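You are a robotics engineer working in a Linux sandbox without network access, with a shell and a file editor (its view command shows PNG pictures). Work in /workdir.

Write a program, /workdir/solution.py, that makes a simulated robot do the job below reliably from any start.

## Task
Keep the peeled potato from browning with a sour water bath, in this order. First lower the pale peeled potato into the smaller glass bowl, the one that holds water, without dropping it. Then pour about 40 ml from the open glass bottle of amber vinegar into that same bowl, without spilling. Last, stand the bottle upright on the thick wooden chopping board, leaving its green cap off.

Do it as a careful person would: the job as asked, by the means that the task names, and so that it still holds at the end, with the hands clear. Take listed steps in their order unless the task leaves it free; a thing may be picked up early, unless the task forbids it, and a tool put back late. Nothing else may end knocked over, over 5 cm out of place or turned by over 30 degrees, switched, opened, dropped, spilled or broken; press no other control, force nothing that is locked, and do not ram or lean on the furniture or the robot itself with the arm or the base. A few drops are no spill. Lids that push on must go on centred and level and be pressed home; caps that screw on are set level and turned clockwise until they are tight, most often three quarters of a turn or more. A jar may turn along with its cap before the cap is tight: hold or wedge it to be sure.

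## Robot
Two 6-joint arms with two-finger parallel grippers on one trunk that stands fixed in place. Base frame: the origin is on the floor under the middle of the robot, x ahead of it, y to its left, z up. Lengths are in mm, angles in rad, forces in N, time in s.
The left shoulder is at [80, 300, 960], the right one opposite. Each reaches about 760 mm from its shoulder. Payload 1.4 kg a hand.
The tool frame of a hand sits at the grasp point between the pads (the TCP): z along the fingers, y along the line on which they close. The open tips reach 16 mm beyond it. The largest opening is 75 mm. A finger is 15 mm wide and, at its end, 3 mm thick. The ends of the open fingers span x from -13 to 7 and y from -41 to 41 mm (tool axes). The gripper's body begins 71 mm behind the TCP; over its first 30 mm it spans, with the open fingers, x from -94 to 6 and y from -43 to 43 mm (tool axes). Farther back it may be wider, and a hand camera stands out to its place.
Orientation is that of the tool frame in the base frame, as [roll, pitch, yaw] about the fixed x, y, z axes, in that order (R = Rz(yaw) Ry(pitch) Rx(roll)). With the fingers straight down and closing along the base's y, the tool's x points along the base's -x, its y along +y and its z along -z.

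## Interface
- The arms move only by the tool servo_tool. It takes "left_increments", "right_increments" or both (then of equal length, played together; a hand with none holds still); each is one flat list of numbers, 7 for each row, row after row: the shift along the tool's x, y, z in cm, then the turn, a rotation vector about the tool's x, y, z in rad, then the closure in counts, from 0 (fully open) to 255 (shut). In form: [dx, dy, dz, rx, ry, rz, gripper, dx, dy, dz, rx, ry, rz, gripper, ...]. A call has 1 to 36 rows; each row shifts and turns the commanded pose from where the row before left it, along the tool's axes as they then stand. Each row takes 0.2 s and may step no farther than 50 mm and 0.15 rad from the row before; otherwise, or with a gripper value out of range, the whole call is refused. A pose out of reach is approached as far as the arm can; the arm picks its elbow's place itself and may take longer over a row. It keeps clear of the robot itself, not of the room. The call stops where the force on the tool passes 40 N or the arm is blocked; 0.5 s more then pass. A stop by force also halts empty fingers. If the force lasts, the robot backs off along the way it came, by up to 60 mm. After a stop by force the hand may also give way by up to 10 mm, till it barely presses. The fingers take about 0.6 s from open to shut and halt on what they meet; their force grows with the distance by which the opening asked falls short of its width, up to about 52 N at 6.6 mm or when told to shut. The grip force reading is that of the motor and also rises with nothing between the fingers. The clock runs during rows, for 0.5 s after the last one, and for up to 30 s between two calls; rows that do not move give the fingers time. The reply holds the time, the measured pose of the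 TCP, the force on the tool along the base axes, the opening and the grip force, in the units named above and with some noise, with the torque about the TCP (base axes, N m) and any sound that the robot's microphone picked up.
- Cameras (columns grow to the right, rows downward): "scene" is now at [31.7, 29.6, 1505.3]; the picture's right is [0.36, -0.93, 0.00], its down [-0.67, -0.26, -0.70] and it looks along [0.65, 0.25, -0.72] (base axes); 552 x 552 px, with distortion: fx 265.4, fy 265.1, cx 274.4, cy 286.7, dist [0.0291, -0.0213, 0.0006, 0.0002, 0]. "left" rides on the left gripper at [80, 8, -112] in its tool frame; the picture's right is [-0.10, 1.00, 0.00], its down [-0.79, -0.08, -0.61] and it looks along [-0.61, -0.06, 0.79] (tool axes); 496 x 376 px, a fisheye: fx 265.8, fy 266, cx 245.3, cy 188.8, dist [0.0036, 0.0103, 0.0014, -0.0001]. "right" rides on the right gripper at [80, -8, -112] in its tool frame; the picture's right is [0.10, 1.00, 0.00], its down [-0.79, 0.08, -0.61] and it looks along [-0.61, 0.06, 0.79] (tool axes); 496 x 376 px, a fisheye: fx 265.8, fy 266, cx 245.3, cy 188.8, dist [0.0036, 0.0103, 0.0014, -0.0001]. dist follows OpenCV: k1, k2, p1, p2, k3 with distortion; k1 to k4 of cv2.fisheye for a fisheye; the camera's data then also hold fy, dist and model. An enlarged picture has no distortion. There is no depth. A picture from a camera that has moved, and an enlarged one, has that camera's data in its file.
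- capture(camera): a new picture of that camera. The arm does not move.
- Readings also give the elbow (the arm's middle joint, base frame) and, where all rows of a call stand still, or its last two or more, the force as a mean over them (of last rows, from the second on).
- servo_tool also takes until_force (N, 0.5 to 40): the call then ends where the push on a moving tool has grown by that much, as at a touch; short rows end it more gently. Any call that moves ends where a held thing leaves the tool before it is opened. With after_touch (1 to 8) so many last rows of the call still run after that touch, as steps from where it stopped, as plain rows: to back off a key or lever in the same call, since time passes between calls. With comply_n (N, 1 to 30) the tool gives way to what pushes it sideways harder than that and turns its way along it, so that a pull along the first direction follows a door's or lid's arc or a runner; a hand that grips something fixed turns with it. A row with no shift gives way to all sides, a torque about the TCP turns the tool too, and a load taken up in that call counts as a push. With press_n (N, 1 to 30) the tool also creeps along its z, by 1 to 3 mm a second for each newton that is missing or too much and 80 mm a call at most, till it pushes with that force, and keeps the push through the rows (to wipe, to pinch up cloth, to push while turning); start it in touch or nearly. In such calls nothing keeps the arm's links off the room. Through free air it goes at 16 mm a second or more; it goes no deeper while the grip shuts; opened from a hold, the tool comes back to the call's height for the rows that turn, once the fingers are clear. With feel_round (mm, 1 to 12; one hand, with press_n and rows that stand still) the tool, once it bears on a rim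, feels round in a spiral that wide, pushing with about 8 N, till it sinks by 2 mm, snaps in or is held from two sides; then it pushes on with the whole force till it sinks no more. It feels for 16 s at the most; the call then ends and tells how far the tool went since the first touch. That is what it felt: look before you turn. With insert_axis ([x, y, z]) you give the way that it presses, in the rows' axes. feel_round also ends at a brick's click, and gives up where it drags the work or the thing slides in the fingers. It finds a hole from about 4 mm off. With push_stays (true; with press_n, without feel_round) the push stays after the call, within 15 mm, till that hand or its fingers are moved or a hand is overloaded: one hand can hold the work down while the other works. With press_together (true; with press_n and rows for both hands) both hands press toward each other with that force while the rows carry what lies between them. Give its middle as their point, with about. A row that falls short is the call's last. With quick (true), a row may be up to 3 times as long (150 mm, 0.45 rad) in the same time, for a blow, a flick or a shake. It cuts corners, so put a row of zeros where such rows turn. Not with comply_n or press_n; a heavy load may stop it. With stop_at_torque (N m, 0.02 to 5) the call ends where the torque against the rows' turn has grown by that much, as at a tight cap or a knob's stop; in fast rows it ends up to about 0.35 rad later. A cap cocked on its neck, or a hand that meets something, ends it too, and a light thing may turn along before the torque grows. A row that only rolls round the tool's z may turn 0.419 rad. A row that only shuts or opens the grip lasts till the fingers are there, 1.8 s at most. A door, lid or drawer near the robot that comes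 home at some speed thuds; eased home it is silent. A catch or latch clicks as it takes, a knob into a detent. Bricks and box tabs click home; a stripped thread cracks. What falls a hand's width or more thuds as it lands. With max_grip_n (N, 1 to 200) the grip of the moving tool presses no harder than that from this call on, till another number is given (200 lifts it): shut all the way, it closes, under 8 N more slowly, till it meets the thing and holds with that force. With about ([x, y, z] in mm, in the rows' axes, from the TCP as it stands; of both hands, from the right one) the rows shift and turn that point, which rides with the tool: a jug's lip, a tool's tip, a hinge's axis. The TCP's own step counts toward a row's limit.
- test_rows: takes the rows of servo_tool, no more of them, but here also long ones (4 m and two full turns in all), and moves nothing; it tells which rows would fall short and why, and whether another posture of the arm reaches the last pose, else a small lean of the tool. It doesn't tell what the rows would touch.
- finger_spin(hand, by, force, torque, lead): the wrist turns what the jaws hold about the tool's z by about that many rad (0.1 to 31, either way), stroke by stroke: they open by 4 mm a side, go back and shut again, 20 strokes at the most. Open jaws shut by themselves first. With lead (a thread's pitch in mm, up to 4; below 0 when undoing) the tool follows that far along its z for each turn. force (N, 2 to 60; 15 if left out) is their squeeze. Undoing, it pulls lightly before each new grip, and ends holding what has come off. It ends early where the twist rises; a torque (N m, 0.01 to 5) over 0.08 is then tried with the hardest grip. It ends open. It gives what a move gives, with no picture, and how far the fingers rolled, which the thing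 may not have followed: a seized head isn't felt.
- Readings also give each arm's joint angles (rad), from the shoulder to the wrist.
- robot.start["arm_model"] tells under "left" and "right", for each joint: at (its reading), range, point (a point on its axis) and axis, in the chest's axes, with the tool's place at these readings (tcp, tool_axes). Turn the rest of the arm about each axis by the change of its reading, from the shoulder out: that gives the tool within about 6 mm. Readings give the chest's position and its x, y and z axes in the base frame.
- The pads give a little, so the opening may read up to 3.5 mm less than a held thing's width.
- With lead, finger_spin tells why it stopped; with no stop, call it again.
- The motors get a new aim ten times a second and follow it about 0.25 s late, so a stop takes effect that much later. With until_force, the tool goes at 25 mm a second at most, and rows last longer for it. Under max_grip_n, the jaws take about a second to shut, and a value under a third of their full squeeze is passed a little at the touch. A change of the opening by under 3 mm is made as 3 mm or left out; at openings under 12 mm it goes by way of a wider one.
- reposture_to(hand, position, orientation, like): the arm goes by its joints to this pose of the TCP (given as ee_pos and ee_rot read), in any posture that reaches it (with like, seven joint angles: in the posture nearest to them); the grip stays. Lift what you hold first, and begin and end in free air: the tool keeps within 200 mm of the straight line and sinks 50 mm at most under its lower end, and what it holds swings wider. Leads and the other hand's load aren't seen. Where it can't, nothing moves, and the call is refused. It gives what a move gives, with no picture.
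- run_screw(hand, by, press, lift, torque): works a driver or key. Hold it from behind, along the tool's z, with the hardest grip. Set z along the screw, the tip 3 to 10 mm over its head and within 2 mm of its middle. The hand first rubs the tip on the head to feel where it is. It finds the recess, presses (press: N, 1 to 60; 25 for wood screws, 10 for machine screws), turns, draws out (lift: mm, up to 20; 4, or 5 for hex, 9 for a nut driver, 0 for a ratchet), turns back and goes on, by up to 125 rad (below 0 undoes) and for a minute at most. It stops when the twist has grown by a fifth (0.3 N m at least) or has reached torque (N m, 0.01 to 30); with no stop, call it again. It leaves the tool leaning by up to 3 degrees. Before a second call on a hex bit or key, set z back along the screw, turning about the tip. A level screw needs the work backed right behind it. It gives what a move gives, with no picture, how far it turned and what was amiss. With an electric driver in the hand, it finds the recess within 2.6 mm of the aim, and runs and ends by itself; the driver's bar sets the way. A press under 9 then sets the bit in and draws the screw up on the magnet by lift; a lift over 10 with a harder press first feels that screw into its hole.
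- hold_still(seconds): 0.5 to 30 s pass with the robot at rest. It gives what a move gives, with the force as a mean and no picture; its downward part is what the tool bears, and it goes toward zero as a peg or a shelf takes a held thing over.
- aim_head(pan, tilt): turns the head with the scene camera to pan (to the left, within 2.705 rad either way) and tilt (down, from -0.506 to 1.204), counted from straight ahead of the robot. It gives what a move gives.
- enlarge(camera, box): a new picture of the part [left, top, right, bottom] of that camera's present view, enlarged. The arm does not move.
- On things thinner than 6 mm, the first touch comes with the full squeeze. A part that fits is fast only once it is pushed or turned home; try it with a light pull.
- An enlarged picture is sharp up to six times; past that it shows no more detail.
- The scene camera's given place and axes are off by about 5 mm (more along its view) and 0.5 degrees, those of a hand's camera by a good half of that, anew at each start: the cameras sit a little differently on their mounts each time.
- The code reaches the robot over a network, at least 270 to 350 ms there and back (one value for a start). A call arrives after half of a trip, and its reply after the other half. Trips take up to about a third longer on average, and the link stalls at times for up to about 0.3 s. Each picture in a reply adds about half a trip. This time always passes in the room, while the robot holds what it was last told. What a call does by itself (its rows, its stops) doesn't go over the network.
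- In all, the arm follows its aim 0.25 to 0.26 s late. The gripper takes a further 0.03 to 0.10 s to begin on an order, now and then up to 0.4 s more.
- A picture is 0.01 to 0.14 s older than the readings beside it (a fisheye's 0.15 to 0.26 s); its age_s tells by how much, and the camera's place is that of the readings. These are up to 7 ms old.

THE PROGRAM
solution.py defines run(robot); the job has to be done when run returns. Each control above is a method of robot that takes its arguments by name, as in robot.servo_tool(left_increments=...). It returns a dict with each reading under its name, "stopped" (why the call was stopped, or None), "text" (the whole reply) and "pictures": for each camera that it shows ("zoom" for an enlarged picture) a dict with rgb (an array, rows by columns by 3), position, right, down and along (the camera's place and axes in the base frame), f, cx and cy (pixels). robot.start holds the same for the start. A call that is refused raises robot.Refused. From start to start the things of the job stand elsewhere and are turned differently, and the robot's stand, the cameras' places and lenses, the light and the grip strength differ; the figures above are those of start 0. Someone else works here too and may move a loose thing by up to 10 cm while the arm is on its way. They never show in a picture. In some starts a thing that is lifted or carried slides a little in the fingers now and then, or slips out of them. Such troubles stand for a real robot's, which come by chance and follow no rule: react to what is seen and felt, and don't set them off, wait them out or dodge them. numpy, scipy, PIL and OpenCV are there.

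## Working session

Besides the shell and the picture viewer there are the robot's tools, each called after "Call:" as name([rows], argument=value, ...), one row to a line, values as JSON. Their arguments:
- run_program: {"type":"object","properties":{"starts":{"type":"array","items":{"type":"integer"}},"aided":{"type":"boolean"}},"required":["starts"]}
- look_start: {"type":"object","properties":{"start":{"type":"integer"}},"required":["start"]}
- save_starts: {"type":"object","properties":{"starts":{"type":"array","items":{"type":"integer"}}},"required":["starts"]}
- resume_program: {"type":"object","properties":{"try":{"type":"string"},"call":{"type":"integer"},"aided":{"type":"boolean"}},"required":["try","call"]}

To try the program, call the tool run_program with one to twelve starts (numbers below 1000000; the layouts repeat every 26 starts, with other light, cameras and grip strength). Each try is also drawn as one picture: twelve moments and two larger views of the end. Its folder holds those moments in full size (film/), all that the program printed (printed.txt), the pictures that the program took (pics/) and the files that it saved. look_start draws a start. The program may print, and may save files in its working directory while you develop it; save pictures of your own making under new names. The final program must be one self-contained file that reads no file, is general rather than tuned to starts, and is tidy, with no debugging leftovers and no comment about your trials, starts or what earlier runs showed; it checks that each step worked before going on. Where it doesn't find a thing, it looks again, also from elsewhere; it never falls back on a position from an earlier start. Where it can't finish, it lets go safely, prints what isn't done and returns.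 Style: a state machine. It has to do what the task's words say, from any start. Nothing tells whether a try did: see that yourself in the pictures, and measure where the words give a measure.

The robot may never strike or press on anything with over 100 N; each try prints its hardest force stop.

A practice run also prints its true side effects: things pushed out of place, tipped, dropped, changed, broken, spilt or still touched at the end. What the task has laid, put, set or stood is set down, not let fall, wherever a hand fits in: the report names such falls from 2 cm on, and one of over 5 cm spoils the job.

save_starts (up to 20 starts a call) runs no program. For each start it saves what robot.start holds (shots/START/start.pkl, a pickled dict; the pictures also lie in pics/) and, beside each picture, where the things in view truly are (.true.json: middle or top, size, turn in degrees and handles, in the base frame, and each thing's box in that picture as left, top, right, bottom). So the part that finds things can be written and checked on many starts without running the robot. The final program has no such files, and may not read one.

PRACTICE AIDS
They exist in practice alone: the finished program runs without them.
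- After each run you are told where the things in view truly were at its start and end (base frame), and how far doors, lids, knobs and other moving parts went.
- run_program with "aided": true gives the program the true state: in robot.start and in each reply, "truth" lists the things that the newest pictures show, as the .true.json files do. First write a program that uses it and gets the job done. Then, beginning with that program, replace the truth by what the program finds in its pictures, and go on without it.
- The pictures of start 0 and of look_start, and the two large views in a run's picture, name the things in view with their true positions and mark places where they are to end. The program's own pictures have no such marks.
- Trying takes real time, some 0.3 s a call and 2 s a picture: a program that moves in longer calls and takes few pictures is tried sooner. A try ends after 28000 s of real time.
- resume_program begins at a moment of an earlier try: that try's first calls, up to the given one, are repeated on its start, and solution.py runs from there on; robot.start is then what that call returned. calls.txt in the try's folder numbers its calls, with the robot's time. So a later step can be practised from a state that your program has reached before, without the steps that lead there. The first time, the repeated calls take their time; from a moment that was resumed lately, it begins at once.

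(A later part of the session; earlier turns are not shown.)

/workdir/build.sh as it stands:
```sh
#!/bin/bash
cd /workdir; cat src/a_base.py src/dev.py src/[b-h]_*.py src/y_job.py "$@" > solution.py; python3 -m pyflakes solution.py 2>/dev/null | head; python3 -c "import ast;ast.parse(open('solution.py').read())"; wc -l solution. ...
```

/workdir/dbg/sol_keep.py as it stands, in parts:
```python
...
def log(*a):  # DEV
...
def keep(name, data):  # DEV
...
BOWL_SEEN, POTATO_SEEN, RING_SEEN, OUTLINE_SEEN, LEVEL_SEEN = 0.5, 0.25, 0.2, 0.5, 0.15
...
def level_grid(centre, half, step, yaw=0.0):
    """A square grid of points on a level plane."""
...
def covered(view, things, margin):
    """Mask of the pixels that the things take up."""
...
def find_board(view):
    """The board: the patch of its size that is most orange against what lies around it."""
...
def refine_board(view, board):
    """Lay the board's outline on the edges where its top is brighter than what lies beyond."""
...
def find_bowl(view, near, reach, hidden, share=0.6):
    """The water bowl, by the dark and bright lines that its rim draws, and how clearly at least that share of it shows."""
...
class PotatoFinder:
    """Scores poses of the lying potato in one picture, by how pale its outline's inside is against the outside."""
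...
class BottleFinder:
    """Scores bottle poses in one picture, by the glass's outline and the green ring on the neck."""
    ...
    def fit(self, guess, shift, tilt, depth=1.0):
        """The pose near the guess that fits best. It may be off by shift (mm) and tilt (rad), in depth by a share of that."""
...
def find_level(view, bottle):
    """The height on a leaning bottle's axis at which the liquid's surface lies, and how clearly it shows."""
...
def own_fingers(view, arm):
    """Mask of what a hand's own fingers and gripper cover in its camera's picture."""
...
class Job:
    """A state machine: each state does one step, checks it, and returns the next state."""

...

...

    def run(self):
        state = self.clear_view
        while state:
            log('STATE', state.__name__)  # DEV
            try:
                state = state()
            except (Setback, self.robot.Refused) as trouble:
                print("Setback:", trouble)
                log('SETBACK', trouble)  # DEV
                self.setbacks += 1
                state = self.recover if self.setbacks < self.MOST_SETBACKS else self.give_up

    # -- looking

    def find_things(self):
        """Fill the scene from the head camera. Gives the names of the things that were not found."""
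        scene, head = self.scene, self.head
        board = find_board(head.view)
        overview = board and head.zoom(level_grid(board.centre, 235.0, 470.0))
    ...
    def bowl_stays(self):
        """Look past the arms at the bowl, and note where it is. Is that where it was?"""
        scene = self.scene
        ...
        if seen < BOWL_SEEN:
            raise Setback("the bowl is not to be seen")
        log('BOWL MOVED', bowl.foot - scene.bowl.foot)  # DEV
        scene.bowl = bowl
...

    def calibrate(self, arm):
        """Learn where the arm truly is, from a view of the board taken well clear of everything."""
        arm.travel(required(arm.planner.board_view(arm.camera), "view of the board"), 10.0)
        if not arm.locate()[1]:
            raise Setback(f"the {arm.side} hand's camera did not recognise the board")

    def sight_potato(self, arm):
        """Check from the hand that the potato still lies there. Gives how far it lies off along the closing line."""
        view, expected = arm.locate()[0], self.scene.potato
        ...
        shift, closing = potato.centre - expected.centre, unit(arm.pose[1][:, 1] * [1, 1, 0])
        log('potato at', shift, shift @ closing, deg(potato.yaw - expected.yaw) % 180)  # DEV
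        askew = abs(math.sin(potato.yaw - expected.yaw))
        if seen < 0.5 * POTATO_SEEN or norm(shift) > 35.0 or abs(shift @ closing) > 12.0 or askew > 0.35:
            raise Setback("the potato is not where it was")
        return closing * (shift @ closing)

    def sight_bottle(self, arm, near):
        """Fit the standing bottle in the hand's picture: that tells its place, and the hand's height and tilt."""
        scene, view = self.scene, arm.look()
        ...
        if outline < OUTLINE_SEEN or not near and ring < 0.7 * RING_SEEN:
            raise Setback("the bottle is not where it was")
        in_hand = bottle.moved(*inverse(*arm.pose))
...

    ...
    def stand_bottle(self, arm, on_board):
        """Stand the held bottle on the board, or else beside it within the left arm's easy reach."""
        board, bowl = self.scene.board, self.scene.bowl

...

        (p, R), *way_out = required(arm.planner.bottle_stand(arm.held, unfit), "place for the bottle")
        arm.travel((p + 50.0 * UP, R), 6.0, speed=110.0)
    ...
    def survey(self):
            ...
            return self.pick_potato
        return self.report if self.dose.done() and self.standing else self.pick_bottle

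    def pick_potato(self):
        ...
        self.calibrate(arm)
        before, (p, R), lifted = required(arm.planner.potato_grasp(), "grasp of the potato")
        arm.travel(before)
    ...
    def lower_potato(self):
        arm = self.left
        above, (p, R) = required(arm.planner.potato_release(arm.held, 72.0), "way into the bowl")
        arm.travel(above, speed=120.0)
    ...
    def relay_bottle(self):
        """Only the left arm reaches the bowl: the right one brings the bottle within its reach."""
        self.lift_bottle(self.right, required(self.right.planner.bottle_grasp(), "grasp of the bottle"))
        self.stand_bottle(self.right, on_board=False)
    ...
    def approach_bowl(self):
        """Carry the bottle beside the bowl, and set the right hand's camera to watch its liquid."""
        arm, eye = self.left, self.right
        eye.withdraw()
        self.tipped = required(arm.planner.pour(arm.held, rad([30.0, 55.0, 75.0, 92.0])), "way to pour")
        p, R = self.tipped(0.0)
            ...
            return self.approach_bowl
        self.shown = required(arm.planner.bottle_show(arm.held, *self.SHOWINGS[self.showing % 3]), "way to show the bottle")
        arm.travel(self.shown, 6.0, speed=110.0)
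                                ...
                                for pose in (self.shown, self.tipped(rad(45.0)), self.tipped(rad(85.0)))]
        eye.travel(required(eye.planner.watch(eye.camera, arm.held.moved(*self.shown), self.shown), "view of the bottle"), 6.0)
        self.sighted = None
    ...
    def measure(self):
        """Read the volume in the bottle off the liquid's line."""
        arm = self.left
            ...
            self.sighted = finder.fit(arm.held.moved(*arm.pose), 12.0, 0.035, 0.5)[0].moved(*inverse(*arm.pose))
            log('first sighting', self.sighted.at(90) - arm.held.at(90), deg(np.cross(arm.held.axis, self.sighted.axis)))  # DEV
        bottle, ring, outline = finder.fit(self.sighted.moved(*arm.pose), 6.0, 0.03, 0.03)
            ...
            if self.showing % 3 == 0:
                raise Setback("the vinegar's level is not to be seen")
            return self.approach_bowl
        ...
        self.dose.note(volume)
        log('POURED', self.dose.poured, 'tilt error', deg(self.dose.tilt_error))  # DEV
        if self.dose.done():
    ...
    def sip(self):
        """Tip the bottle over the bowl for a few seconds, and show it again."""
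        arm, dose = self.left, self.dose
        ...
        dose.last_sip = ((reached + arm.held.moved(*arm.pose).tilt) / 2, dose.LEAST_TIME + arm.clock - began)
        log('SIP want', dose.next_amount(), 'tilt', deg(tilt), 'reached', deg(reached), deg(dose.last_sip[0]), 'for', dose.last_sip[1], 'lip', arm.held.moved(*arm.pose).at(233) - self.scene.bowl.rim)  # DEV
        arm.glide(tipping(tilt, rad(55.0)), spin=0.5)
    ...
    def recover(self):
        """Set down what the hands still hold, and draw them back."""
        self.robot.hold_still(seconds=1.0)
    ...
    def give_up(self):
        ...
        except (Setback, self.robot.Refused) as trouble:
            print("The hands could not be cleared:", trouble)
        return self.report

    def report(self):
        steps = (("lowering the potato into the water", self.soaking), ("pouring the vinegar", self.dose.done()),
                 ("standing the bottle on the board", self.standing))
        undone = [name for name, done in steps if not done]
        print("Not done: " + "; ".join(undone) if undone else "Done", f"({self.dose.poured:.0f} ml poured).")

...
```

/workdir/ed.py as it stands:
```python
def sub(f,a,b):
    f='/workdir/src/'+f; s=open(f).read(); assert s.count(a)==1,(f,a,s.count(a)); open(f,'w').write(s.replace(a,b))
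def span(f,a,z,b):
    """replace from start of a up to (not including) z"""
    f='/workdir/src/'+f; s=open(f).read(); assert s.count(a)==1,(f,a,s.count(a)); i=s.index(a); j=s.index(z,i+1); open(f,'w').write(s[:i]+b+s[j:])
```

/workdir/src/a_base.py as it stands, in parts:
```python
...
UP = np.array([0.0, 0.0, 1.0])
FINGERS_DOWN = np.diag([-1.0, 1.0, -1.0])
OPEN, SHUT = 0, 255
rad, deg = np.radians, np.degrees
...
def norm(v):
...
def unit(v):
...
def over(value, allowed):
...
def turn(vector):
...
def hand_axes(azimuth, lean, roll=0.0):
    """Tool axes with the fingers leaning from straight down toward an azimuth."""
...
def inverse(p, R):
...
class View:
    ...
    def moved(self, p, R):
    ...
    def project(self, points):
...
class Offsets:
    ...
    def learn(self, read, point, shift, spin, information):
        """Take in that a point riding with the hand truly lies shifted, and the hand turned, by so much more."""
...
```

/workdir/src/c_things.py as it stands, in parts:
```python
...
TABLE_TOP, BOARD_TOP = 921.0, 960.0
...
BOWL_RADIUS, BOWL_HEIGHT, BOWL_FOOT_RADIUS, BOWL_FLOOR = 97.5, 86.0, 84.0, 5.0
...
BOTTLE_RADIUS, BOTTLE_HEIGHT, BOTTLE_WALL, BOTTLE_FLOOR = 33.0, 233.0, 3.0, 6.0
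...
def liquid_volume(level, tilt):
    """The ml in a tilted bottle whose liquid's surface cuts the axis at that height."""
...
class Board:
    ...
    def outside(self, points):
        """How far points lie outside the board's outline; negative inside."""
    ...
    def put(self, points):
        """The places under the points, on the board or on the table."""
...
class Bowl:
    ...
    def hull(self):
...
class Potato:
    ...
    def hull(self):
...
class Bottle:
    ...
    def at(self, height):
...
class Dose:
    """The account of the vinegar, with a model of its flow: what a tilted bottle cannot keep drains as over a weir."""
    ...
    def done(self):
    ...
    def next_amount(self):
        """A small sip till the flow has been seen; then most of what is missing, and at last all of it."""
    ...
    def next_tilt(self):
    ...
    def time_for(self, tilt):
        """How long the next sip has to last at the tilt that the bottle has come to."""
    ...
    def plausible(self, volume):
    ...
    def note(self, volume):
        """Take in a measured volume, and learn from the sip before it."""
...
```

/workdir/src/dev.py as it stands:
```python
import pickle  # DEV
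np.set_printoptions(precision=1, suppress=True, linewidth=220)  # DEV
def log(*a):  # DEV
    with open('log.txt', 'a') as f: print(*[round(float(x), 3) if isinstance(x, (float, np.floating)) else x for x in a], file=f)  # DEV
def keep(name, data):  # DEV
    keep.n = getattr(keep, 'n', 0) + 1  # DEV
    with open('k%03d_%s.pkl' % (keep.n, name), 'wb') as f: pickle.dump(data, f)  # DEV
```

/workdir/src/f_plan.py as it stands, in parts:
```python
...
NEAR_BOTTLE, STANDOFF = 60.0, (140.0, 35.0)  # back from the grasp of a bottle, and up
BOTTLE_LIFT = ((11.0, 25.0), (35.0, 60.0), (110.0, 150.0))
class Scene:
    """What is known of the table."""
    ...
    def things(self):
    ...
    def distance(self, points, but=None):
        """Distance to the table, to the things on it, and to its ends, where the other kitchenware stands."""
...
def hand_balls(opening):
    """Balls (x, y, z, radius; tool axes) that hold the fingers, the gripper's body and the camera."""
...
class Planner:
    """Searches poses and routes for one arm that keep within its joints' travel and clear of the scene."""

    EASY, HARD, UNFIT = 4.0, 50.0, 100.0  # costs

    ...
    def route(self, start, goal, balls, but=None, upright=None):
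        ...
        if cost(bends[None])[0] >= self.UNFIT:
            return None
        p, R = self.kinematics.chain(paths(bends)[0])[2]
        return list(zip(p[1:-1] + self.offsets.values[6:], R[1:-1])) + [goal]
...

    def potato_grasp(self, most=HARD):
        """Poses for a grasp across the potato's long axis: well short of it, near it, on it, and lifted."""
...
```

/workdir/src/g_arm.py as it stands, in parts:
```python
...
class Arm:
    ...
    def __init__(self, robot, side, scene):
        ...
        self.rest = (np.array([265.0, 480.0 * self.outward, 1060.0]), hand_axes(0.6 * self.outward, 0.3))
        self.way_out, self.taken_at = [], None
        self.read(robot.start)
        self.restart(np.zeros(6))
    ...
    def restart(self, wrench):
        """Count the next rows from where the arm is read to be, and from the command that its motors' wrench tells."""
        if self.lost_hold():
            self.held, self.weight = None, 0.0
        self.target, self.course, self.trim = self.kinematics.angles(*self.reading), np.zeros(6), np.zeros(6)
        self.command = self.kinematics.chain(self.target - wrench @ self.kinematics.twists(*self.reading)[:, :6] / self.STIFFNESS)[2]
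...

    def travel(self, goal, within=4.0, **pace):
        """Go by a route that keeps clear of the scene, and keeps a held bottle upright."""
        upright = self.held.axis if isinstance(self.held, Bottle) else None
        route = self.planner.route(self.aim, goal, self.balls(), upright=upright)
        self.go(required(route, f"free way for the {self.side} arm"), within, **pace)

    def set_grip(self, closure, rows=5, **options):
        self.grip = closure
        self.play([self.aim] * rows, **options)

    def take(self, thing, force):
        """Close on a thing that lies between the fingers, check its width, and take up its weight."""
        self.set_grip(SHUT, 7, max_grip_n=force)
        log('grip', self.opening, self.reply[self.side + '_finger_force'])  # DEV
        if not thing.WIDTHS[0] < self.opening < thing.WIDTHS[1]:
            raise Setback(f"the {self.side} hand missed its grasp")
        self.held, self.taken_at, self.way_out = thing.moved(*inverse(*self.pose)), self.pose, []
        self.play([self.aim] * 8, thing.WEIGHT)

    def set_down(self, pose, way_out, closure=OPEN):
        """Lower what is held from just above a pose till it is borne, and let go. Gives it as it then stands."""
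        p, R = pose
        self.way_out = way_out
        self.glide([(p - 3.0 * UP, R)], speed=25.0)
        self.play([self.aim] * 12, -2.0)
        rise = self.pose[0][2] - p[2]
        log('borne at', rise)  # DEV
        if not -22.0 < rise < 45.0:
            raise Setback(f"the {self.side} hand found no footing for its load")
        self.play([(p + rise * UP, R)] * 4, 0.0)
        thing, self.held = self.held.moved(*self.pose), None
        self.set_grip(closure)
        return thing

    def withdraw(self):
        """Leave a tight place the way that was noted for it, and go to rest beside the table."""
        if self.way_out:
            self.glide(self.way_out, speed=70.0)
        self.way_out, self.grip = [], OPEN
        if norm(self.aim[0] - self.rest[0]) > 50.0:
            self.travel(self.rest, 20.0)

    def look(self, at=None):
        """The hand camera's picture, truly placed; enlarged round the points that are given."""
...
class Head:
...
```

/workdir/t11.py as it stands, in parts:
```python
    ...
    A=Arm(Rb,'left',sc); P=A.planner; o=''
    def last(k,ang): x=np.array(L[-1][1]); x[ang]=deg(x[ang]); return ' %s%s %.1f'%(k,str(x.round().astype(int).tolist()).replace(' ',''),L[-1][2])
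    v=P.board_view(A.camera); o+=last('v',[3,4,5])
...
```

View /workdir/start0/pics/000_scene.png

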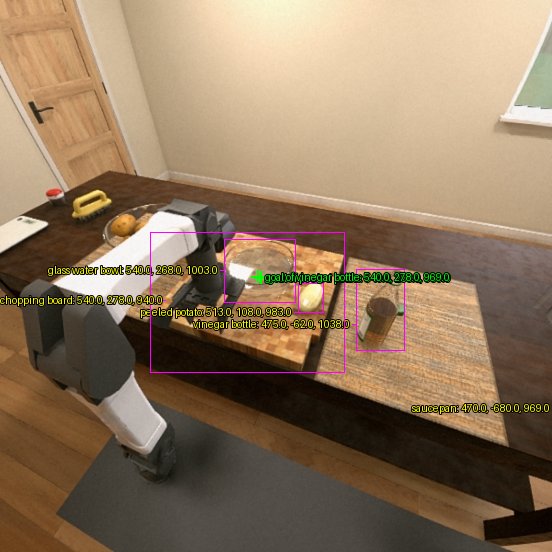

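```bash
cd /workdir && python3 - <<'E'
from ed import *
G='g_arm.py'
span(G,'    def travel(self, goal','    def look(self, at=None)','''    def travel(self, goal, within=4.0, **pace):
        """Go by a route that keeps clear of the scene, and keeps a held bottle upright."""
        upright = self.held.axis if isinstance(self.held, Bottle) else None
        route = required(self.planner.route(self.aim, goal, self.balls(), upright=upright), f"free way for the {self.side} arm")
        self.way_out = []
        self.go(route, within, **pace)

    def set_grip(self, closure, rows=5, **options):
        self.grip = closure
        self.play([self.aim] * rows, **options)

    def take(self, thing, force, lift):
        """Close on a thing that lies between the fingers, check its width, take up its weight and lift it."""
        self.set_grip(SHUT, 7, max_grip_n=force)
        log('grip', self.opening, self.reply[self.side + '_finger_force'])  # DEV
        if not thing.WIDTHS[0] < self.opening < thing.WIDTHS[1]:
            raise Setback(f"the {self.side} hand missed its grasp")
        self.held, self.way_out = thing.moved(*inverse(*self.pose)), lift
        self.play([self.aim] * 8, thing.WEIGHT)
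        self.go(lift, 15.0, speed=60.0)
        self.way_out = []

    def set_down(self, pose, way_out, closure=OPEN):
        """Lower what is held from just above a pose till it is borne, and let go. Gives it as it then stands."""
        p, R = pose
        self.glide([(p - 3.0 * UP, R)], speed=25.0)
        self.play([self.aim] * 12, -2.0)
        rise = self.pose[0][2] - p[2]
        log('borne at', rise)  # DEV
        if not -22.0 < rise < 45.0:
            raise Setback(f"the {self.side} hand found no footing for its load")
        self.play([(p + rise * UP, R)] * 4, 0.0)
        thing, self.held, self.way_out = self.held.moved(*self.pose), None, way_out
        self.set_grip(closure)
        return thing

    def back_out(self):
        """Leave a tight place by the way that was noted for it; else raise what is held a little."""
        p, R = self.aim
        way = self.way_out or ([(p + 40.0 * UP - 20.0 * unit((p - self.kinematics.base) * [1, 1, 0]), R)] if self.held else [])
        if way:
            self.glide(way, speed=70.0)
        self.way_out = []

    def withdraw(self):
        """Take the empty hand to rest beside the table."""
        self.back_out()
        self.grip = OPEN
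        if norm(self.aim[0] - self.rest[0]) > 50.0:
            self.travel(self.rest, 20.0)

''')
sub(G,"        self.way_out, self.taken_at = [], None\n","        self.way_out = []\n")
sub(G,'''        if self.lost_hold():
            self.held, self.weight = None, 0.0
        self.target,''','''        self.held = None if self.lost_hold() else self.held
        self.weight = self.held.WEIGHT if self.held else 0.0
        self.target,''')
sub('f_plan.py','''    def potato_grasp(self, most=HARD):''','''    def lookout(self, camera, place):
        """A pose near the trunk from which the hand camera sees a place over its fingers."""
        def view(trials):
            return trials[..., :3], hand_axes(*trials.T[3:])

        def cost(trials):
            p, R = view(trials)
            pixel = camera.project(((place - p)[:, None] @ R)[:, 0])
            return self.strain([(p, R)], hand_balls(75.0), gap=45.0) + (((pixel - [245.0, 120.0]) / 30.0) ** 2).sum(-1) + trials[:, 5] ** 2

        return self.search(view, cost, [(260, 340), (-450, 450), (1100, 1250), (-1.5, 1.5), (0.4, 1.7), (-0.5, 0.5)])

    def potato_grasp(self, most=HARD):''')
E
cat > src/y_job.py <<'E'


# ---------------------------------------------------------------- the job

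class Job:
    """A state machine: each state does one step, checks it, and returns the next state."""

    HEAD_AIMS = ((0.1, 0.75), (0.3, 0.8), (-0.15, 0.75), (0.1, 0.55), (0.1, 0.95))
    SHOWINGS = ((rad(38.0), -0.05), (rad(50.0), -0.25), (rad(30.0), 0.1))  # the bottle's tilt and azimuth
    MOST_STEPS, MOST_SETBACKS, MOST_SIPS, MOST_RELAYS = 150, 12, 14, 2

    def __init__(self, robot):
        self.robot, self.scene, self.head, self.dose = robot, Scene(), Head(robot), Dose()
        self.left, self.right = Arm(robot, "left", self.scene), Arm(robot, "right", self.scene)
        self.soaking = self.standing = self.retried = False
        self.setbacks = self.sips = self.showings = self.relays = 0
        self.tipped = self.shown = self.sighted = None

    def run(self):
        state, steps = self.clear_view, 0
        while state:
            log('STATE', state.__name__)  # DEV
            steps += 1
            try:
                state = self.give_up() if steps > self.MOST_STEPS else state()
            except (Setback, self.robot.Refused) as trouble:
                print("Setback:", trouble)
                log('SETBACK', trouble)  # DEV
                self.setbacks += 1
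                state = self.recover if self.setbacks < self.MOST_SETBACKS else self.give_up
            if state == self.report:
                state = state()

    # -- looking

    def find_board_and_bowl(self):
        scene, head = self.scene, self.head
        board = find_board(head.view)
        overview = board and head.zoom(level_grid(board.centre, 235.0, 470.0))
        board = board and refine_board(overview, board)
        if not board:
            return False
        bowl, seen = find_bowl(overview, board.centre, 170.0, np.zeros(overview.rgb.shape[:2], bool))
        if seen > BOWL_SEEN:
            scene.board, scene.bowl, scene.overview = board, bowl, overview
        return seen > BOWL_SEEN

    def find_potato(self, zoom):
        """Look for the potato on the board, then beside it, with a camera that enlarges round given points."""
        board = self.scene.board
        for place in (board.centre, board.centre - 340.0 * board.axes[:, 1]):
            potato, seen = PotatoFinder(zoom(level_grid(place, 235.0, 470.0)), board).search(place, 300.0)
            if seen > POTATO_SEEN:
                return potato
        return None

    def find_bottle(self, zoom, last):
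        """Look for the standing bottle where it was last seen, then beside the board, then on it."""
        board = self.scene.board
        for place in ([last.foot] if last else []) + [board.centre - 340.0 * board.axes[:, 1], board.centre]:
            view = zoom([level_grid(place * [1, 1, 0] + z * UP, 190.0, 380.0) for z in (TABLE_TOP, 1170.0)])
            bottle = BottleFinder(view).search(board.put(level_grid(place, 260.0, 2.0).reshape(-1, 3)))[0]
            bottle, ring, outline = BottleFinder(zoom(bottle.hull())).fit(bottle, 2.0, 0.01)
            log('bottle', bottle.foot, deg(bottle.tilt), ring, outline)  # DEV
            if ring > RING_SEEN and outline > OUTLINE_SEEN:
                return Bottle(board.put(bottle.at(120.0)))
        return None

    def find_loose_things(self, zoom, last_bottle=None):
        """Look for the potato and the bottle, as far as they are still missing. Are both known now?"""
        scene = self.scene
        if not self.soaking:
            scene.potato = scene.potato or self.find_potato(zoom)
            if scene.potato and norm((scene.potato.centre - scene.bowl.foot)[:2]) < BOWL_FOOT_RADIUS - 15.0:
                self.soaking, scene.potato = True, None
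        scene.bottle = scene.bottle or self.find_bottle(zoom, last_bottle)
        scene.open_wood = (~covered(scene.overview, scene.things(), 4)).astype(np.float32)
        return bool(scene.bottle and (self.soaking or scene.potato))

    def bowl_stays(self):
        """Look past the arms at the bowl, and note where it is. Is that where it was?"""
        scene = self.scene
        view = self.head.zoom(level_grid(scene.bowl.rim, 190.0, 380.0))
        hidden = self.left.hides(view) | self.right.hides(view)
        if find_bowl(view, scene.bowl.foot, 3.0, hidden, share=0.3)[1] > BOWL_SEEN:
            return True
        bowl, seen = find_bowl(view, scene.bowl.foot, 115.0, hidden)
        if seen < BOWL_SEEN:
            raise Setback("the bowl is not to be seen")
        log('BOWL MOVED', bowl.foot - scene.bowl.foot)  # DEV
        scene.bowl = bowl
        return False

    def calibrate(self, arm):
        """Learn where the arm truly is, from a view of the board taken well clear of everything."""
        arm.travel(required(arm.planner.board_view(arm.camera), "view of the board"), 10.0)
        if not arm.locate()[1]:
            raise Setback(f"the {arm.side} hand's camera did not recognise the board")

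    def sight_potato(self, arm):
        """Check from the hand that the potato still lies there. Gives how far it lies off along the closing line."""
        view, expected = arm.locate()[0], self.scene.potato
        potato, seen = PotatoFinder(view, self.scene.board, own_fingers(view, arm)).search(expected.centre, 60.0)
        shift, closing = potato.centre - expected.centre, unit(arm.pose[1][:, 1] * [1, 1, 0])
        log('potato at', shift, shift @ closing, deg(potato.yaw - expected.yaw) % 180)  # DEV
        askew = abs(math.sin(potato.yaw - expected.yaw))
        if seen < 0.5 * POTATO_SEEN or norm(shift) > 35.0 or abs(shift @ closing) > 12.0 or askew > 0.35:
            raise Setback("the potato is not where it was")
        return closing * (shift @ closing)

    def sight_bottle(self, arm, near):
        """Fit the standing bottle in the hand's picture: that tells its place, and the hand's height and tilt."""
        scene, view = self.scene, arm.look()
        leeway = (2.0, 0.008, 0.3) if near else (8.0, 0.025, 0.7)
        bottle, ring, outline = BottleFinder(view, own_fingers(view, arm)).fit(scene.bottle, *leeway)
        log('sight', bottle.at(100) - scene.bottle.at(100), deg(bottle.axis[:2]), ring, outline)  # DEV
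        if outline < OUTLINE_SEEN or not near and ring < 0.7 * RING_SEEN:
            raise Setback("the bottle is not where it was")
        in_hand = bottle.moved(*inverse(*arm.pose))
        if not near:
            arm.offsets.learn(arm.reading, bottle.at(100.0), (scene.bottle.foot - bottle.foot) * UP,
                              np.cross(bottle.axis, UP), np.diag([0.0, 0.0, 1 / 3.0, 1 / 0.015, 1 / 0.015, 0.0]) ** 2)
        scene.bottle = Bottle(scene.board.put(in_hand.moved(*arm.pose).at(100.0)))

    # -- handling

    def lift_potato(self, arm):
        scene = self.scene
        self.calibrate(arm)
        before, near, (p, R), lifted = required(arm.planner.potato_grasp(), "grasp of the potato")
        arm.travel(before)
        shift = self.sight_potato(arm)
        arm.way_out = [before]
        arm.go([(near[0] + shift, R)], speed=80.0)
        shift = self.sight_potato(arm)
        arm.go([(p + shift, R)], speed=60.0)
        potato, scene.potato, self.retried = scene.potato.moved(shift, np.eye(3)), None, False
        arm.take(potato, 30.0, [lifted])

    def lay_potato(self, arm, above, lying):
        arm.way_out = [above]
        arm.go([(lying[0] + 20.0 * UP, lying[1])], 4.0, speed=60.0)
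        arm.look()  # DEV
        potato = arm.set_down(lying, [above], closure=12)
        arm.look()  # DEV
        arm.back_out()
        return potato

    def lay_potato_on_board(self, arm):
        """Lay the held potato where the left hand takes it easily: clear of the bowl, lengthwise to the shoulder."""
        board, bowl = self.scene.board, self.scene.bowl

        def unfit(centre, lengthwise):
            way = (centre - self.left.kinematics.base) * [1, 1, 0]
            return ((over(board.outside(centre), -50.0) / 10.0) ** 2 + (over(85.0, bowl.distance(centre + 60.0 * UP)) / 10.0) ** 2
                    + (over(np.linalg.norm(way, axis=-1), 540.0) / 30.0) ** 2
                    + (over(np.abs(np.cross(unit(way), lengthwise)[..., 2]), 0.5) / 0.1) ** 2)

        above, lying = required(arm.planner.potato_release(arm.held, board.centre, 200.0, unfit), "place for the potato")
        arm.travel(above, speed=120.0)
        arm.locate()
        self.scene.potato = self.lay_potato(arm, above, lying)
        arm.withdraw()

    def lift_bottle(self, arm):
        scene = self.scene
        self.calibrate(arm)
        standoff = beside(scene.bottle, *required(arm.planner.bottle_grasp(), "grasp of the bottle"), *STANDOFF)
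        arm.travel(standoff, 6.0)
        self.sight_bottle(arm, near=False)
        grasp = required(arm.planner.bottle_grasp(), "grasp of the bottle")
        arm.way_out = [standoff]
        arm.go([beside(scene.bottle, *grasp, NEAR_BOTTLE)], speed=80.0)
        self.sight_bottle(arm, near=True)
        arm.way_out = [beside(scene.bottle, *grasp, NEAR_BOTTLE), standoff]
        arm.go([beside(scene.bottle, *grasp)], speed=50.0)
        arm.look()  # DEV
        self.retried = False
        arm.take(scene.bottle, 200.0, [beside(scene.bottle, *grasp, *off) for off in BOTTLE_LIFT[:2]])
        bottle, scene.bottle = scene.bottle, None
        arm.look()  # DEV
        if arm is self.left:
            arm.glide([beside(bottle, *grasp, *BOTTLE_LIFT[2])], speed=100.0)

    def stand_bottle(self, arm, on_board):
        """Stand the held bottle on the board, or else beside it within the left arm's easy reach."""
        board, bowl = self.scene.board, self.scene.bowl

        def unfit(foot):
            if on_board:
                return (over(board.outside(foot), -80.0) / 10.0) ** 2 + (over(100.0, bowl.distance(foot + BOWL_HEIGHT * UP)) / 15.0) ** 2
            reach = np.linalg.norm((foot - self.left.kinematics.base)[..., :2], axis=-1)
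            return (over(110.0, board.outside(foot)) / 15.0) ** 2 + (over(reach, 560.0) / 25.0) ** 2

        (p, R), *way_out = required(arm.planner.bottle_stand(arm.held, unfit), "place for the bottle")
        arm.travel((p + 50.0 * UP, R), 6.0, speed=110.0)
        arm.way_out = [(p + 50.0 * UP, R)]
        arm.go([(p + 25.0 * UP, R)], speed=40.0)
        self.scene.bottle = Bottle(board.put(arm.set_down((p, R), way_out).foot))
        arm.look()  # DEV
        arm.withdraw()

    def steady_arms(self):
        """After a setback: find out where the arms are and what they hold, and get a held thing out of any tight place."""
        reply = self.robot.hold_still(seconds=0.8)
        for arm in (self.left, self.right):
            arm.read(reply)
            arm.restart(arm.wrench)
        for arm in (self.left, self.right):
            if arm.held:
                self.scene.bottle = None if isinstance(arm.held, Bottle) else self.scene.bottle
                arm.back_out()

    # -- states

    def clear_view(self):
        for arm in (self.left, self.right):
            p = arm.pose[0]
            raised = [(p + [-10.0, 0.0, 140.0], FINGERS_DOWN)] if p[2] < 1000.0 else []
            bend = (np.array([290.0, 400.0 * arm.outward, 1045.0]), hand_axes(0.3 * arm.outward, 0.2))
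            arm.glide(raised + ([bend] if abs(p[1]) < 400.0 else []) + [arm.rest])
        return self.survey

    def survey(self):
        """Find everything anew with the head camera, turning it as long as something is missing."""
        scene, last_bottle, board_found = self.scene, self.scene.bottle, False
        scene.potato = scene.bottle = None
        for aim in np.roll(self.HEAD_AIMS, -(self.setbacks // 3), axis=0).tolist():
            self.head.aim(*aim)
            if self.find_board_and_bowl():
                board_found = True
                if self.find_loose_things(self.head.zoom, last_bottle):
                    return self.choose_step
        if not board_found:
            raise Setback("the board with the bowl was not found")
        return self.search_by_hand

    def search_by_hand(self):
        """Look for what the head camera cannot see from the hands' places."""
        board = self.scene.board
        for arm, aside in ((self.left, 100.0), (self.right, 300.0)):
            self.calibrate(arm)
            arm.travel(required(arm.planner.lookout(arm.camera, board.centre - aside * board.axes[:, 1] + 50.0 * UP), "lookout"), 10.0)
            found = self.find_loose_things(arm.look)
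            arm.withdraw()
            if found:
                return self.choose_step
        raise Setback(f"the {'potato' if self.scene.bottle else 'bottle'} was not found")

    def choose_step(self):
        """Go on with the first step that is not done. Only the left arm reaches the bowl; the right one may help it."""
        left, right = self.left.planner, self.right.planner
        self.standing = self.scene.board.outside(self.scene.bottle.foot) < -BOTTLE_RADIUS
        if self.soaking and self.dose.done() and self.standing:
            return self.report
        for most in (Planner.EASY, Planner.HARD):
            if left.bottle_grasp(most) if self.soaking else left.potato_grasp(most):
                return self.pick_bottle if self.soaking else self.pick_potato
            if self.soaking and right.bottle_grasp():
                return self.relay_bottle
            if not self.soaking and self.relays < self.MOST_RELAYS and right.potato_grasp(most):
                return self.relay_potato
        raise Setback(f"no hand reaches the {'bottle' if self.soaking else 'potato'}")

    def relay_potato(self):
        self.lift_potato(self.right)
        self.relays += 1
        self.lay_potato_on_board(self.right)
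        return self.survey

    def pick_potato(self):
        self.lift_potato(self.left)
        return self.lower_potato

    def lower_potato(self):
        arm, floor = self.left, self.scene.bowl.foot + BOWL_FLOOR * UP

        def unfit(centre, _):
            return (((centre - floor)[..., :2] / 14.0) ** 2).sum(-1)

        above, lying = required(arm.planner.potato_release(arm.held, floor, 16.0, unfit), "way into the bowl")
        arm.travel(above, speed=120.0)
        arm.locate()
        if not self.bowl_stays():
            return self.lower_potato
        self.lay_potato(arm, above, lying)
        arm.withdraw()
        return self.survey

    def relay_bottle(self):
        self.lift_bottle(self.right)
        self.stand_bottle(self.right, on_board=False)
        return self.survey

    def pick_bottle(self):
        if self.right.mount is None:
            self.calibrate(self.right)
            self.right.withdraw()
        self.lift_bottle(self.left)
        return self.put_bottle_down if self.dose.done() else self.approach_bowl

    def approach_bowl(self):
        """Carry the bottle beside the bowl, and set the right hand's camera to watch its liquid."""
        arm, eye = self.left, self.right
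        eye.withdraw()
        self.tipped = required(arm.planner.pour(arm.held, rad([30.0, 55.0, 75.0, 92.0])), "way to pour")
        p, R = self.tipped(0.0)
        arm.travel((p + 45.0 * UP, R), 15.0, speed=120.0)
        if not self.bowl_stays():
            return self.approach_bowl
        self.shown = required(arm.planner.bottle_show(arm.held, *self.SHOWINGS[self.showings % 3]), "way to show the bottle")
        arm.travel(self.shown, 6.0, speed=110.0)
        eye.planner.reserved = [arm.planner.body(arm.planner.angles(*pose), arm.balls())
                                for pose in (self.shown, self.tipped(rad(45.0)), self.tipped(rad(85.0)))]
        eye.travel(required(eye.planner.watch(eye.camera, arm.held.moved(*self.shown), self.shown), "view of the bottle"), 6.0)
        self.sighted = None
        return self.measure

    def measure(self):
        """Read the volume in the bottle off the liquid's line."""
        arm = self.left
        view = self.right.look(arm.held.moved(*arm.pose).hull())
        keep('holder', dict(pose=arm.pose, held=vars(arm.held), opening=arm.opening))  # DEV
        finder = BottleFinder(view)
        if self.sighted is None:
            self.sighted = finder.fit(arm.held.moved(*arm.pose), 12.0, 0.035, 0.5)[0].moved(*inverse(*arm.pose))
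            log('first sighting', self.sighted.at(90) - arm.held.at(90), deg(np.cross(arm.held.axis, self.sighted.axis)))  # DEV
        bottle, ring, outline = finder.fit(self.sighted.moved(*arm.pose), 6.0, 0.03, 0.03)
        level, seen = find_level(view, bottle)
        volume = liquid_volume(level, bottle.tilt)
        now = bottle.moved(*inverse(*arm.pose))
        log('MEASURE', 'slid', now.at(90) - self.sighted.at(90), deg(np.cross(self.sighted.axis, now.axis)), ring, outline, 'tilt', deg(bottle.tilt), 'level', level, seen, 'V', volume)  # DEV
        if ring < RING_SEEN or seen < LEVEL_SEEN or not self.dose.plausible(volume):
            self.showings += 1
            if self.showings % 3 == 0:
                raise Setback("the vinegar's level is not to be seen")
            return self.approach_bowl
        arm.held = Bottle(arm.held.foot + now.foot - self.sighted.foot, arm.held.axis + now.axis - self.sighted.axis)
        self.sighted = now
        self.dose.note(volume)
        log('POURED', self.dose.poured, 'tilt error', deg(self.dose.tilt_error))  # DEV
        if self.dose.done():
            return self.leave_bowl
        return self.sip if self.sips < self.MOST_SIPS else self.give_up

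    def sip(self):
        """Tip the bottle over the bowl for a few seconds, and show it again."""
        arm, dose = self.left, self.dose
        if not self.bowl_stays():
            return self.approach_bowl
        tilt, dry = dose.next_tilt(), rad(55.0)
        ready = tilt - rad(7.0)

        def tipping(first, last):
            return [self.tipped(t) for t in np.linspace(first, last, 5)[1:]]

        arm.travel(self.tipped(dry), 15.0, speed=110.0)
        arm.way_out = [self.tipped(dry)]
        arm.go(tipping(dry, ready), 4.0, spin=0.25)
        lag = ready - arm.held.moved(*arm.pose).tilt
        self.sips += 1
        dose.last_sip = (tilt, dose.USUAL_TIME)
        arm.glide(tipping(ready, tilt + lag), spin=0.12)
        reached, began = arm.held.moved(*arm.pose).tilt, arm.clock
        rows = round((dose.time_for(reached) - dose.LEAST_TIME - 0.9) / arm.ROW_TIME)
        if rows > 0:
            arm.play([arm.aim] * rows)
        dose.last_sip = ((reached + arm.held.moved(*arm.pose).tilt) / 2, dose.LEAST_TIME + arm.clock - began)
        log('SIP want', dose.next_amount(), 'tilt', deg(tilt), 'reached', deg(reached), deg(dose.last_sip[0]), 'for', dose.last_sip[1], 'lip', arm.held.moved(*arm.pose).at(233) - self.scene.bowl.rim)  # DEV
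        arm.glide(tipping(tilt, dry), spin=0.5)
        arm.travel(self.shown, 6.0, speed=110.0)
        return self.measure

    def leave_bowl(self):
        self.right.withdraw()
        self.right.planner.reserved = []
        self.bowl_stays()
        return self.put_bottle_down

    def put_bottle_down(self):
        self.stand_bottle(self.left, on_board=True)
        return self.survey

    def recover(self):
        """Try once more with what the left hand still holds; else begin anew with empty hands."""
        self.steady_arms()
        if not self.left.held or self.retried:
            return self.clear_hands
        self.retried = True
        if isinstance(self.left.held, Potato):
            return self.lower_potato
        return self.leave_bowl if self.dose.done() else self.approach_bowl

    def clear_hands(self):
        """Set down what the hands still hold, and draw them back."""
        for arm in (self.right, self.left):
            if isinstance(arm.held, Bottle):
                self.stand_bottle(arm, on_board=self.dose.done() and arm is self.left)
            elif arm.held:
                self.lay_potato_on_board(arm)
            elif self.scene.board:
                if arm.grip != OPEN:
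                    arm.set_grip(OPEN)
                arm.withdraw()
            arm.planner.reserved = []
        return self.survey if self.scene.board else self.clear_view

    def give_up(self):
        for _ in range(3):
            try:
                self.steady_arms()
                self.clear_hands()
                break
            except (Setback, self.robot.Refused) as trouble:
                print("The hands could not be cleared:", trouble)
        return self.report

    def report(self):
        steps = (("lowering the potato into the water", self.soaking), ("pouring the vinegar", self.dose.done()),
                 ("standing the bottle on the board", self.standing))
        undone = [name for name, done in steps if not done]
        print("Not done: " + "; ".join(undone) if undone else "Done", f"({self.dose.poured:.0f} ml poured).")


def run(robot):
    Job(robot).run()
E
python3 - <<'E'
from ed import *
span('y_job.py','    def run(self):','    # -- looking','''    def run(self):
        state = self.clear_view
        for _ in range(self.MOST_STEPS):
            log('STATE', state.__name__)  # DEV
            try:
                state = state()
            except (Setback, self.robot.Refused) as trouble:
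                print("Setback:", trouble)
                log('SETBACK', trouble)  # DEV
                self.setbacks += 1
                state = self.recover if self.setbacks < self.MOST_SETBACKS else self.give_up
            if state is None:
                break
        else:
            self.give_up()
        self.report()

''')
sub('y_job.py','''            return self.report
        for most''','''            return None
        for most''')
sub('y_job.py','''                print("The hands could not be cleared:", trouble)
        return self.report
''','''                print("The hands could not be cleared:", trouble)
''')
E
./build.sh
cat > t27.py <<'E'
from t11 import *
exec(open('src/y_job.py').read(), vars(dv))
class Stop(Exception): pass
for s in range(26):
    sc=scene(s); L=[]; dv.log=lambda *a:L.append(a); o='%2d'%s
    def last(k,ang,skip=0): x=np.array(L[-1][1]); x[ang]=deg(x[ang]); return (' %s%s %.1f'%(k,str(x[skip:].round().astype(int).tolist()).replace(' ',''),L[-1][2]))
    J=dv.Job(Rb); J.scene.__dict__.update(vars(sc)); sc=J.scene; A,B=J.left,J.right
    st=J.choose_step().__name__; o+=' '+st[:5]+last('',[1,2,3,5],1)
    def stop(*a,**k): raise Stop(a)
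    if st=='relay_potato':
        g=B.planner.potato_grasp(); B.held=sc.potato.moved(*inverse(*g[2])); sc.potato=None; B.travel=lambda *a,**k:None; B.locate=lambda:None; B.withdraw=lambda:None
        J.lay_potato=lambda arm,above,lying: arm.held.moved(*lying)
        J.lay_potato_on_board(B); o+=last('lay',[0,1,2,5]); sc.potato=Potato(sc.potato.centre,turn(UP*sc.potato.yaw)); o+=' '+J.choose_step().__name__[:5]+last('',[1,2,3,5],1); B.held=None
    g=A.planner.potato_grasp(); A.held=sc.potato.moved(*inverse(*g[2])); sc.potato=None; A.travel=stop
    try: J.lower_potato()
    except Stop: o+=' r%.1f'%L[-1][2]
    A.held=None; J.soaking=True
    st=J.choose_step().__name__; o=o.ljust(60)+' '+st[:5]+last('',[0,1]); 
    arm=A if st=='pick_bottle' else B; b=arm.planner.bottle_grasp(); o+=' elbow %.2f'%arm.planner.angles(*beside(sc.bottle,*b))[2]
    print(o)
E
python3 t27.py
```

```text
1780 solution.py
 0 pick_ [1,-34,3,2,6] 1.0 r0.3                              pick_ [15,67,90] 0.3 elbow 1.46
 1 pick_ [-1,-45,-2,0,8] 1.5 r1.0                            relay [0,67,90] 0.0 elbow 1.32
 2 pick_ [0,-49,5,1,7] 1.8 r1.2                              pick_ [11,67,90] 0.1 elbow 0.91
 3 pick_ [1,-17,15,9,14] 3.4 r0.7                            relay [0,67,90] 0.0 elbow 0.82
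 4 pick_ [-1,-45,-3,1,9] 1.6 r1.2                            relay [0,76,89] 7.7 elbow 0.63
 5 pick_ [-1,-49,-3,0,10] 1.9 r1.1                           pick_ [15,67,90] 0.3 elbow 1.31
 6 pick_ [1,-52,5,1,4] 1.8 r1.4                              pick_ [17,67,90] 0.4 elbow 1.29
 7 pick_ [1,-28,1,2,10] 0.9 r1.0                             relay [0,67,90] 0.0 elbow 1.04
 8 pick_ [2,-50,7,1,4] 2.1 r1.3                              pick_ [4,67,90] 0.0 elbow 0.99
 9 pick_ [-1,-43,-2,1,6] 1.3 r0.9                            relay [0,77,89] 10.7 elbow 0.60
10 relay [-1,-56,-7,2,9] 2.4 lay[-15,-58,0,-148,-161,10] 0.5 pick_ [-1,-28,0,1,5] 0.5 r1.1 relay [0,70,89] 0.8 elbow 0.71
11 pick_ [2,-53,8,3,13] 2.7 r1.4                             relay [0,67,90] 0.0 elbow 1.02
12 relay [-2,-58,-8,1,12] 2.9 lay[124,-63,-12,-165,-163,12] 1.2 pick_ [0,-25,0,1,5] 0.5 r1.0 pick_ [0,74,89] 3.9 elbow 0.67
13 pick_ [1,-29,1,1,5] 0.6 r1.0                              pick_ [13,69,90] 0.5 elbow 0.73
14 pick_ [-1,-42,-2,1,9] 1.4 r1.0                            pick_ [14,67,90] 0.2 elbow 1.11
15 pick_ [-1,-43,-3,1,10] 1.6 r0.9                           relay [0,76,89] 6.5 elbow 0.64
16 pick_ [-1,-42,-1,1,10] 1.4 r1.4                           pick_ [11,67,90] 0.1 elbow 1.03
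17 pick_ [-1,-41,-2,1,10] 1.4 r0.7                           relay [0,72,89] 2.4 elbow 0.69
18 pick_ [3,-44,9,4,0] 1.9 r0.6                              pick_ [28,66,90] 1.0 elbow 1.23
19 pick_ [-7,-55,16,9,16] 6.8 r1.4                           pick_ [15,73,89] 3.6 elbow 0.68
20 pick_ [2,-17,11,7,11] 2.2 r1.6                            pick_ [11,67,90] 0.1 elbow 0.77
21 pick_ [0,-26,3,0,6] 0.6 r1.2                              pick_ [23,67,90] 0.7 elbow 0.75
22 pick_ [0,-31,3,3,10] 1.1 r0.3                             pick_ [18,67,90] 0.4 elbow 1.06
23 pick_ [0,-27,1,1,5] 0.6 r0.3                              pick_ [24,66,90] 0.7 elbow 1.05
24 pick_ [0,-26,-1,2,7] 0.6 r0.9                             pick_ [6,67,90] 0.0 elbow 1.46
25 pick_ [-1,-37,-2,1,10] 1.2 r0.5                           pick_ [14,67,90] 0.2 elbow 1.71
```

```bash
cd /workdir && python3 - <<'E'
from ed import *
span('y_job.py','        left, right = self.left.planner, self.right.planner','    def relay_potato(self):','''        self.standing = self.scene.board.outside(self.scene.bottle.foot) < -BOTTLE_RADIUS
        if self.soaking and self.dose.done() and self.standing:
            return None
        grasp, pick, relay = ((Planner.bottle_grasp, self.pick_bottle, self.relay_bottle) if self.soaking
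                              else (Planner.potato_grasp, self.pick_potato, self.relay_potato))
        for most in (Planner.EASY, Planner.FAIR, Planner.HARD):
            if grasp(self.left.planner, most):
                return pick
            if self.relays < self.MOST_RELAYS and grasp(self.right.planner, most):
                return relay
        raise Setback(f"no hand reaches the {'bottle' if self.soaking else 'potato'}")

''')
sub('y_job.py','''        self.lift_bottle(self.right)
''','''        self.lift_bottle(self.right)
        self.relays += 1
''')
sub('y_job.py','150, 12, 14, 2','150, 12, 14, 5')
sub('f_plan.py','EASY, HARD, UNFIT = 4.0, 50.0, 100.0','EASY, FAIR, HARD, UNFIT = 4.0, 14.0, 50.0, 100.0')
E
./build.sh
```

```text
1780 solution.py
```

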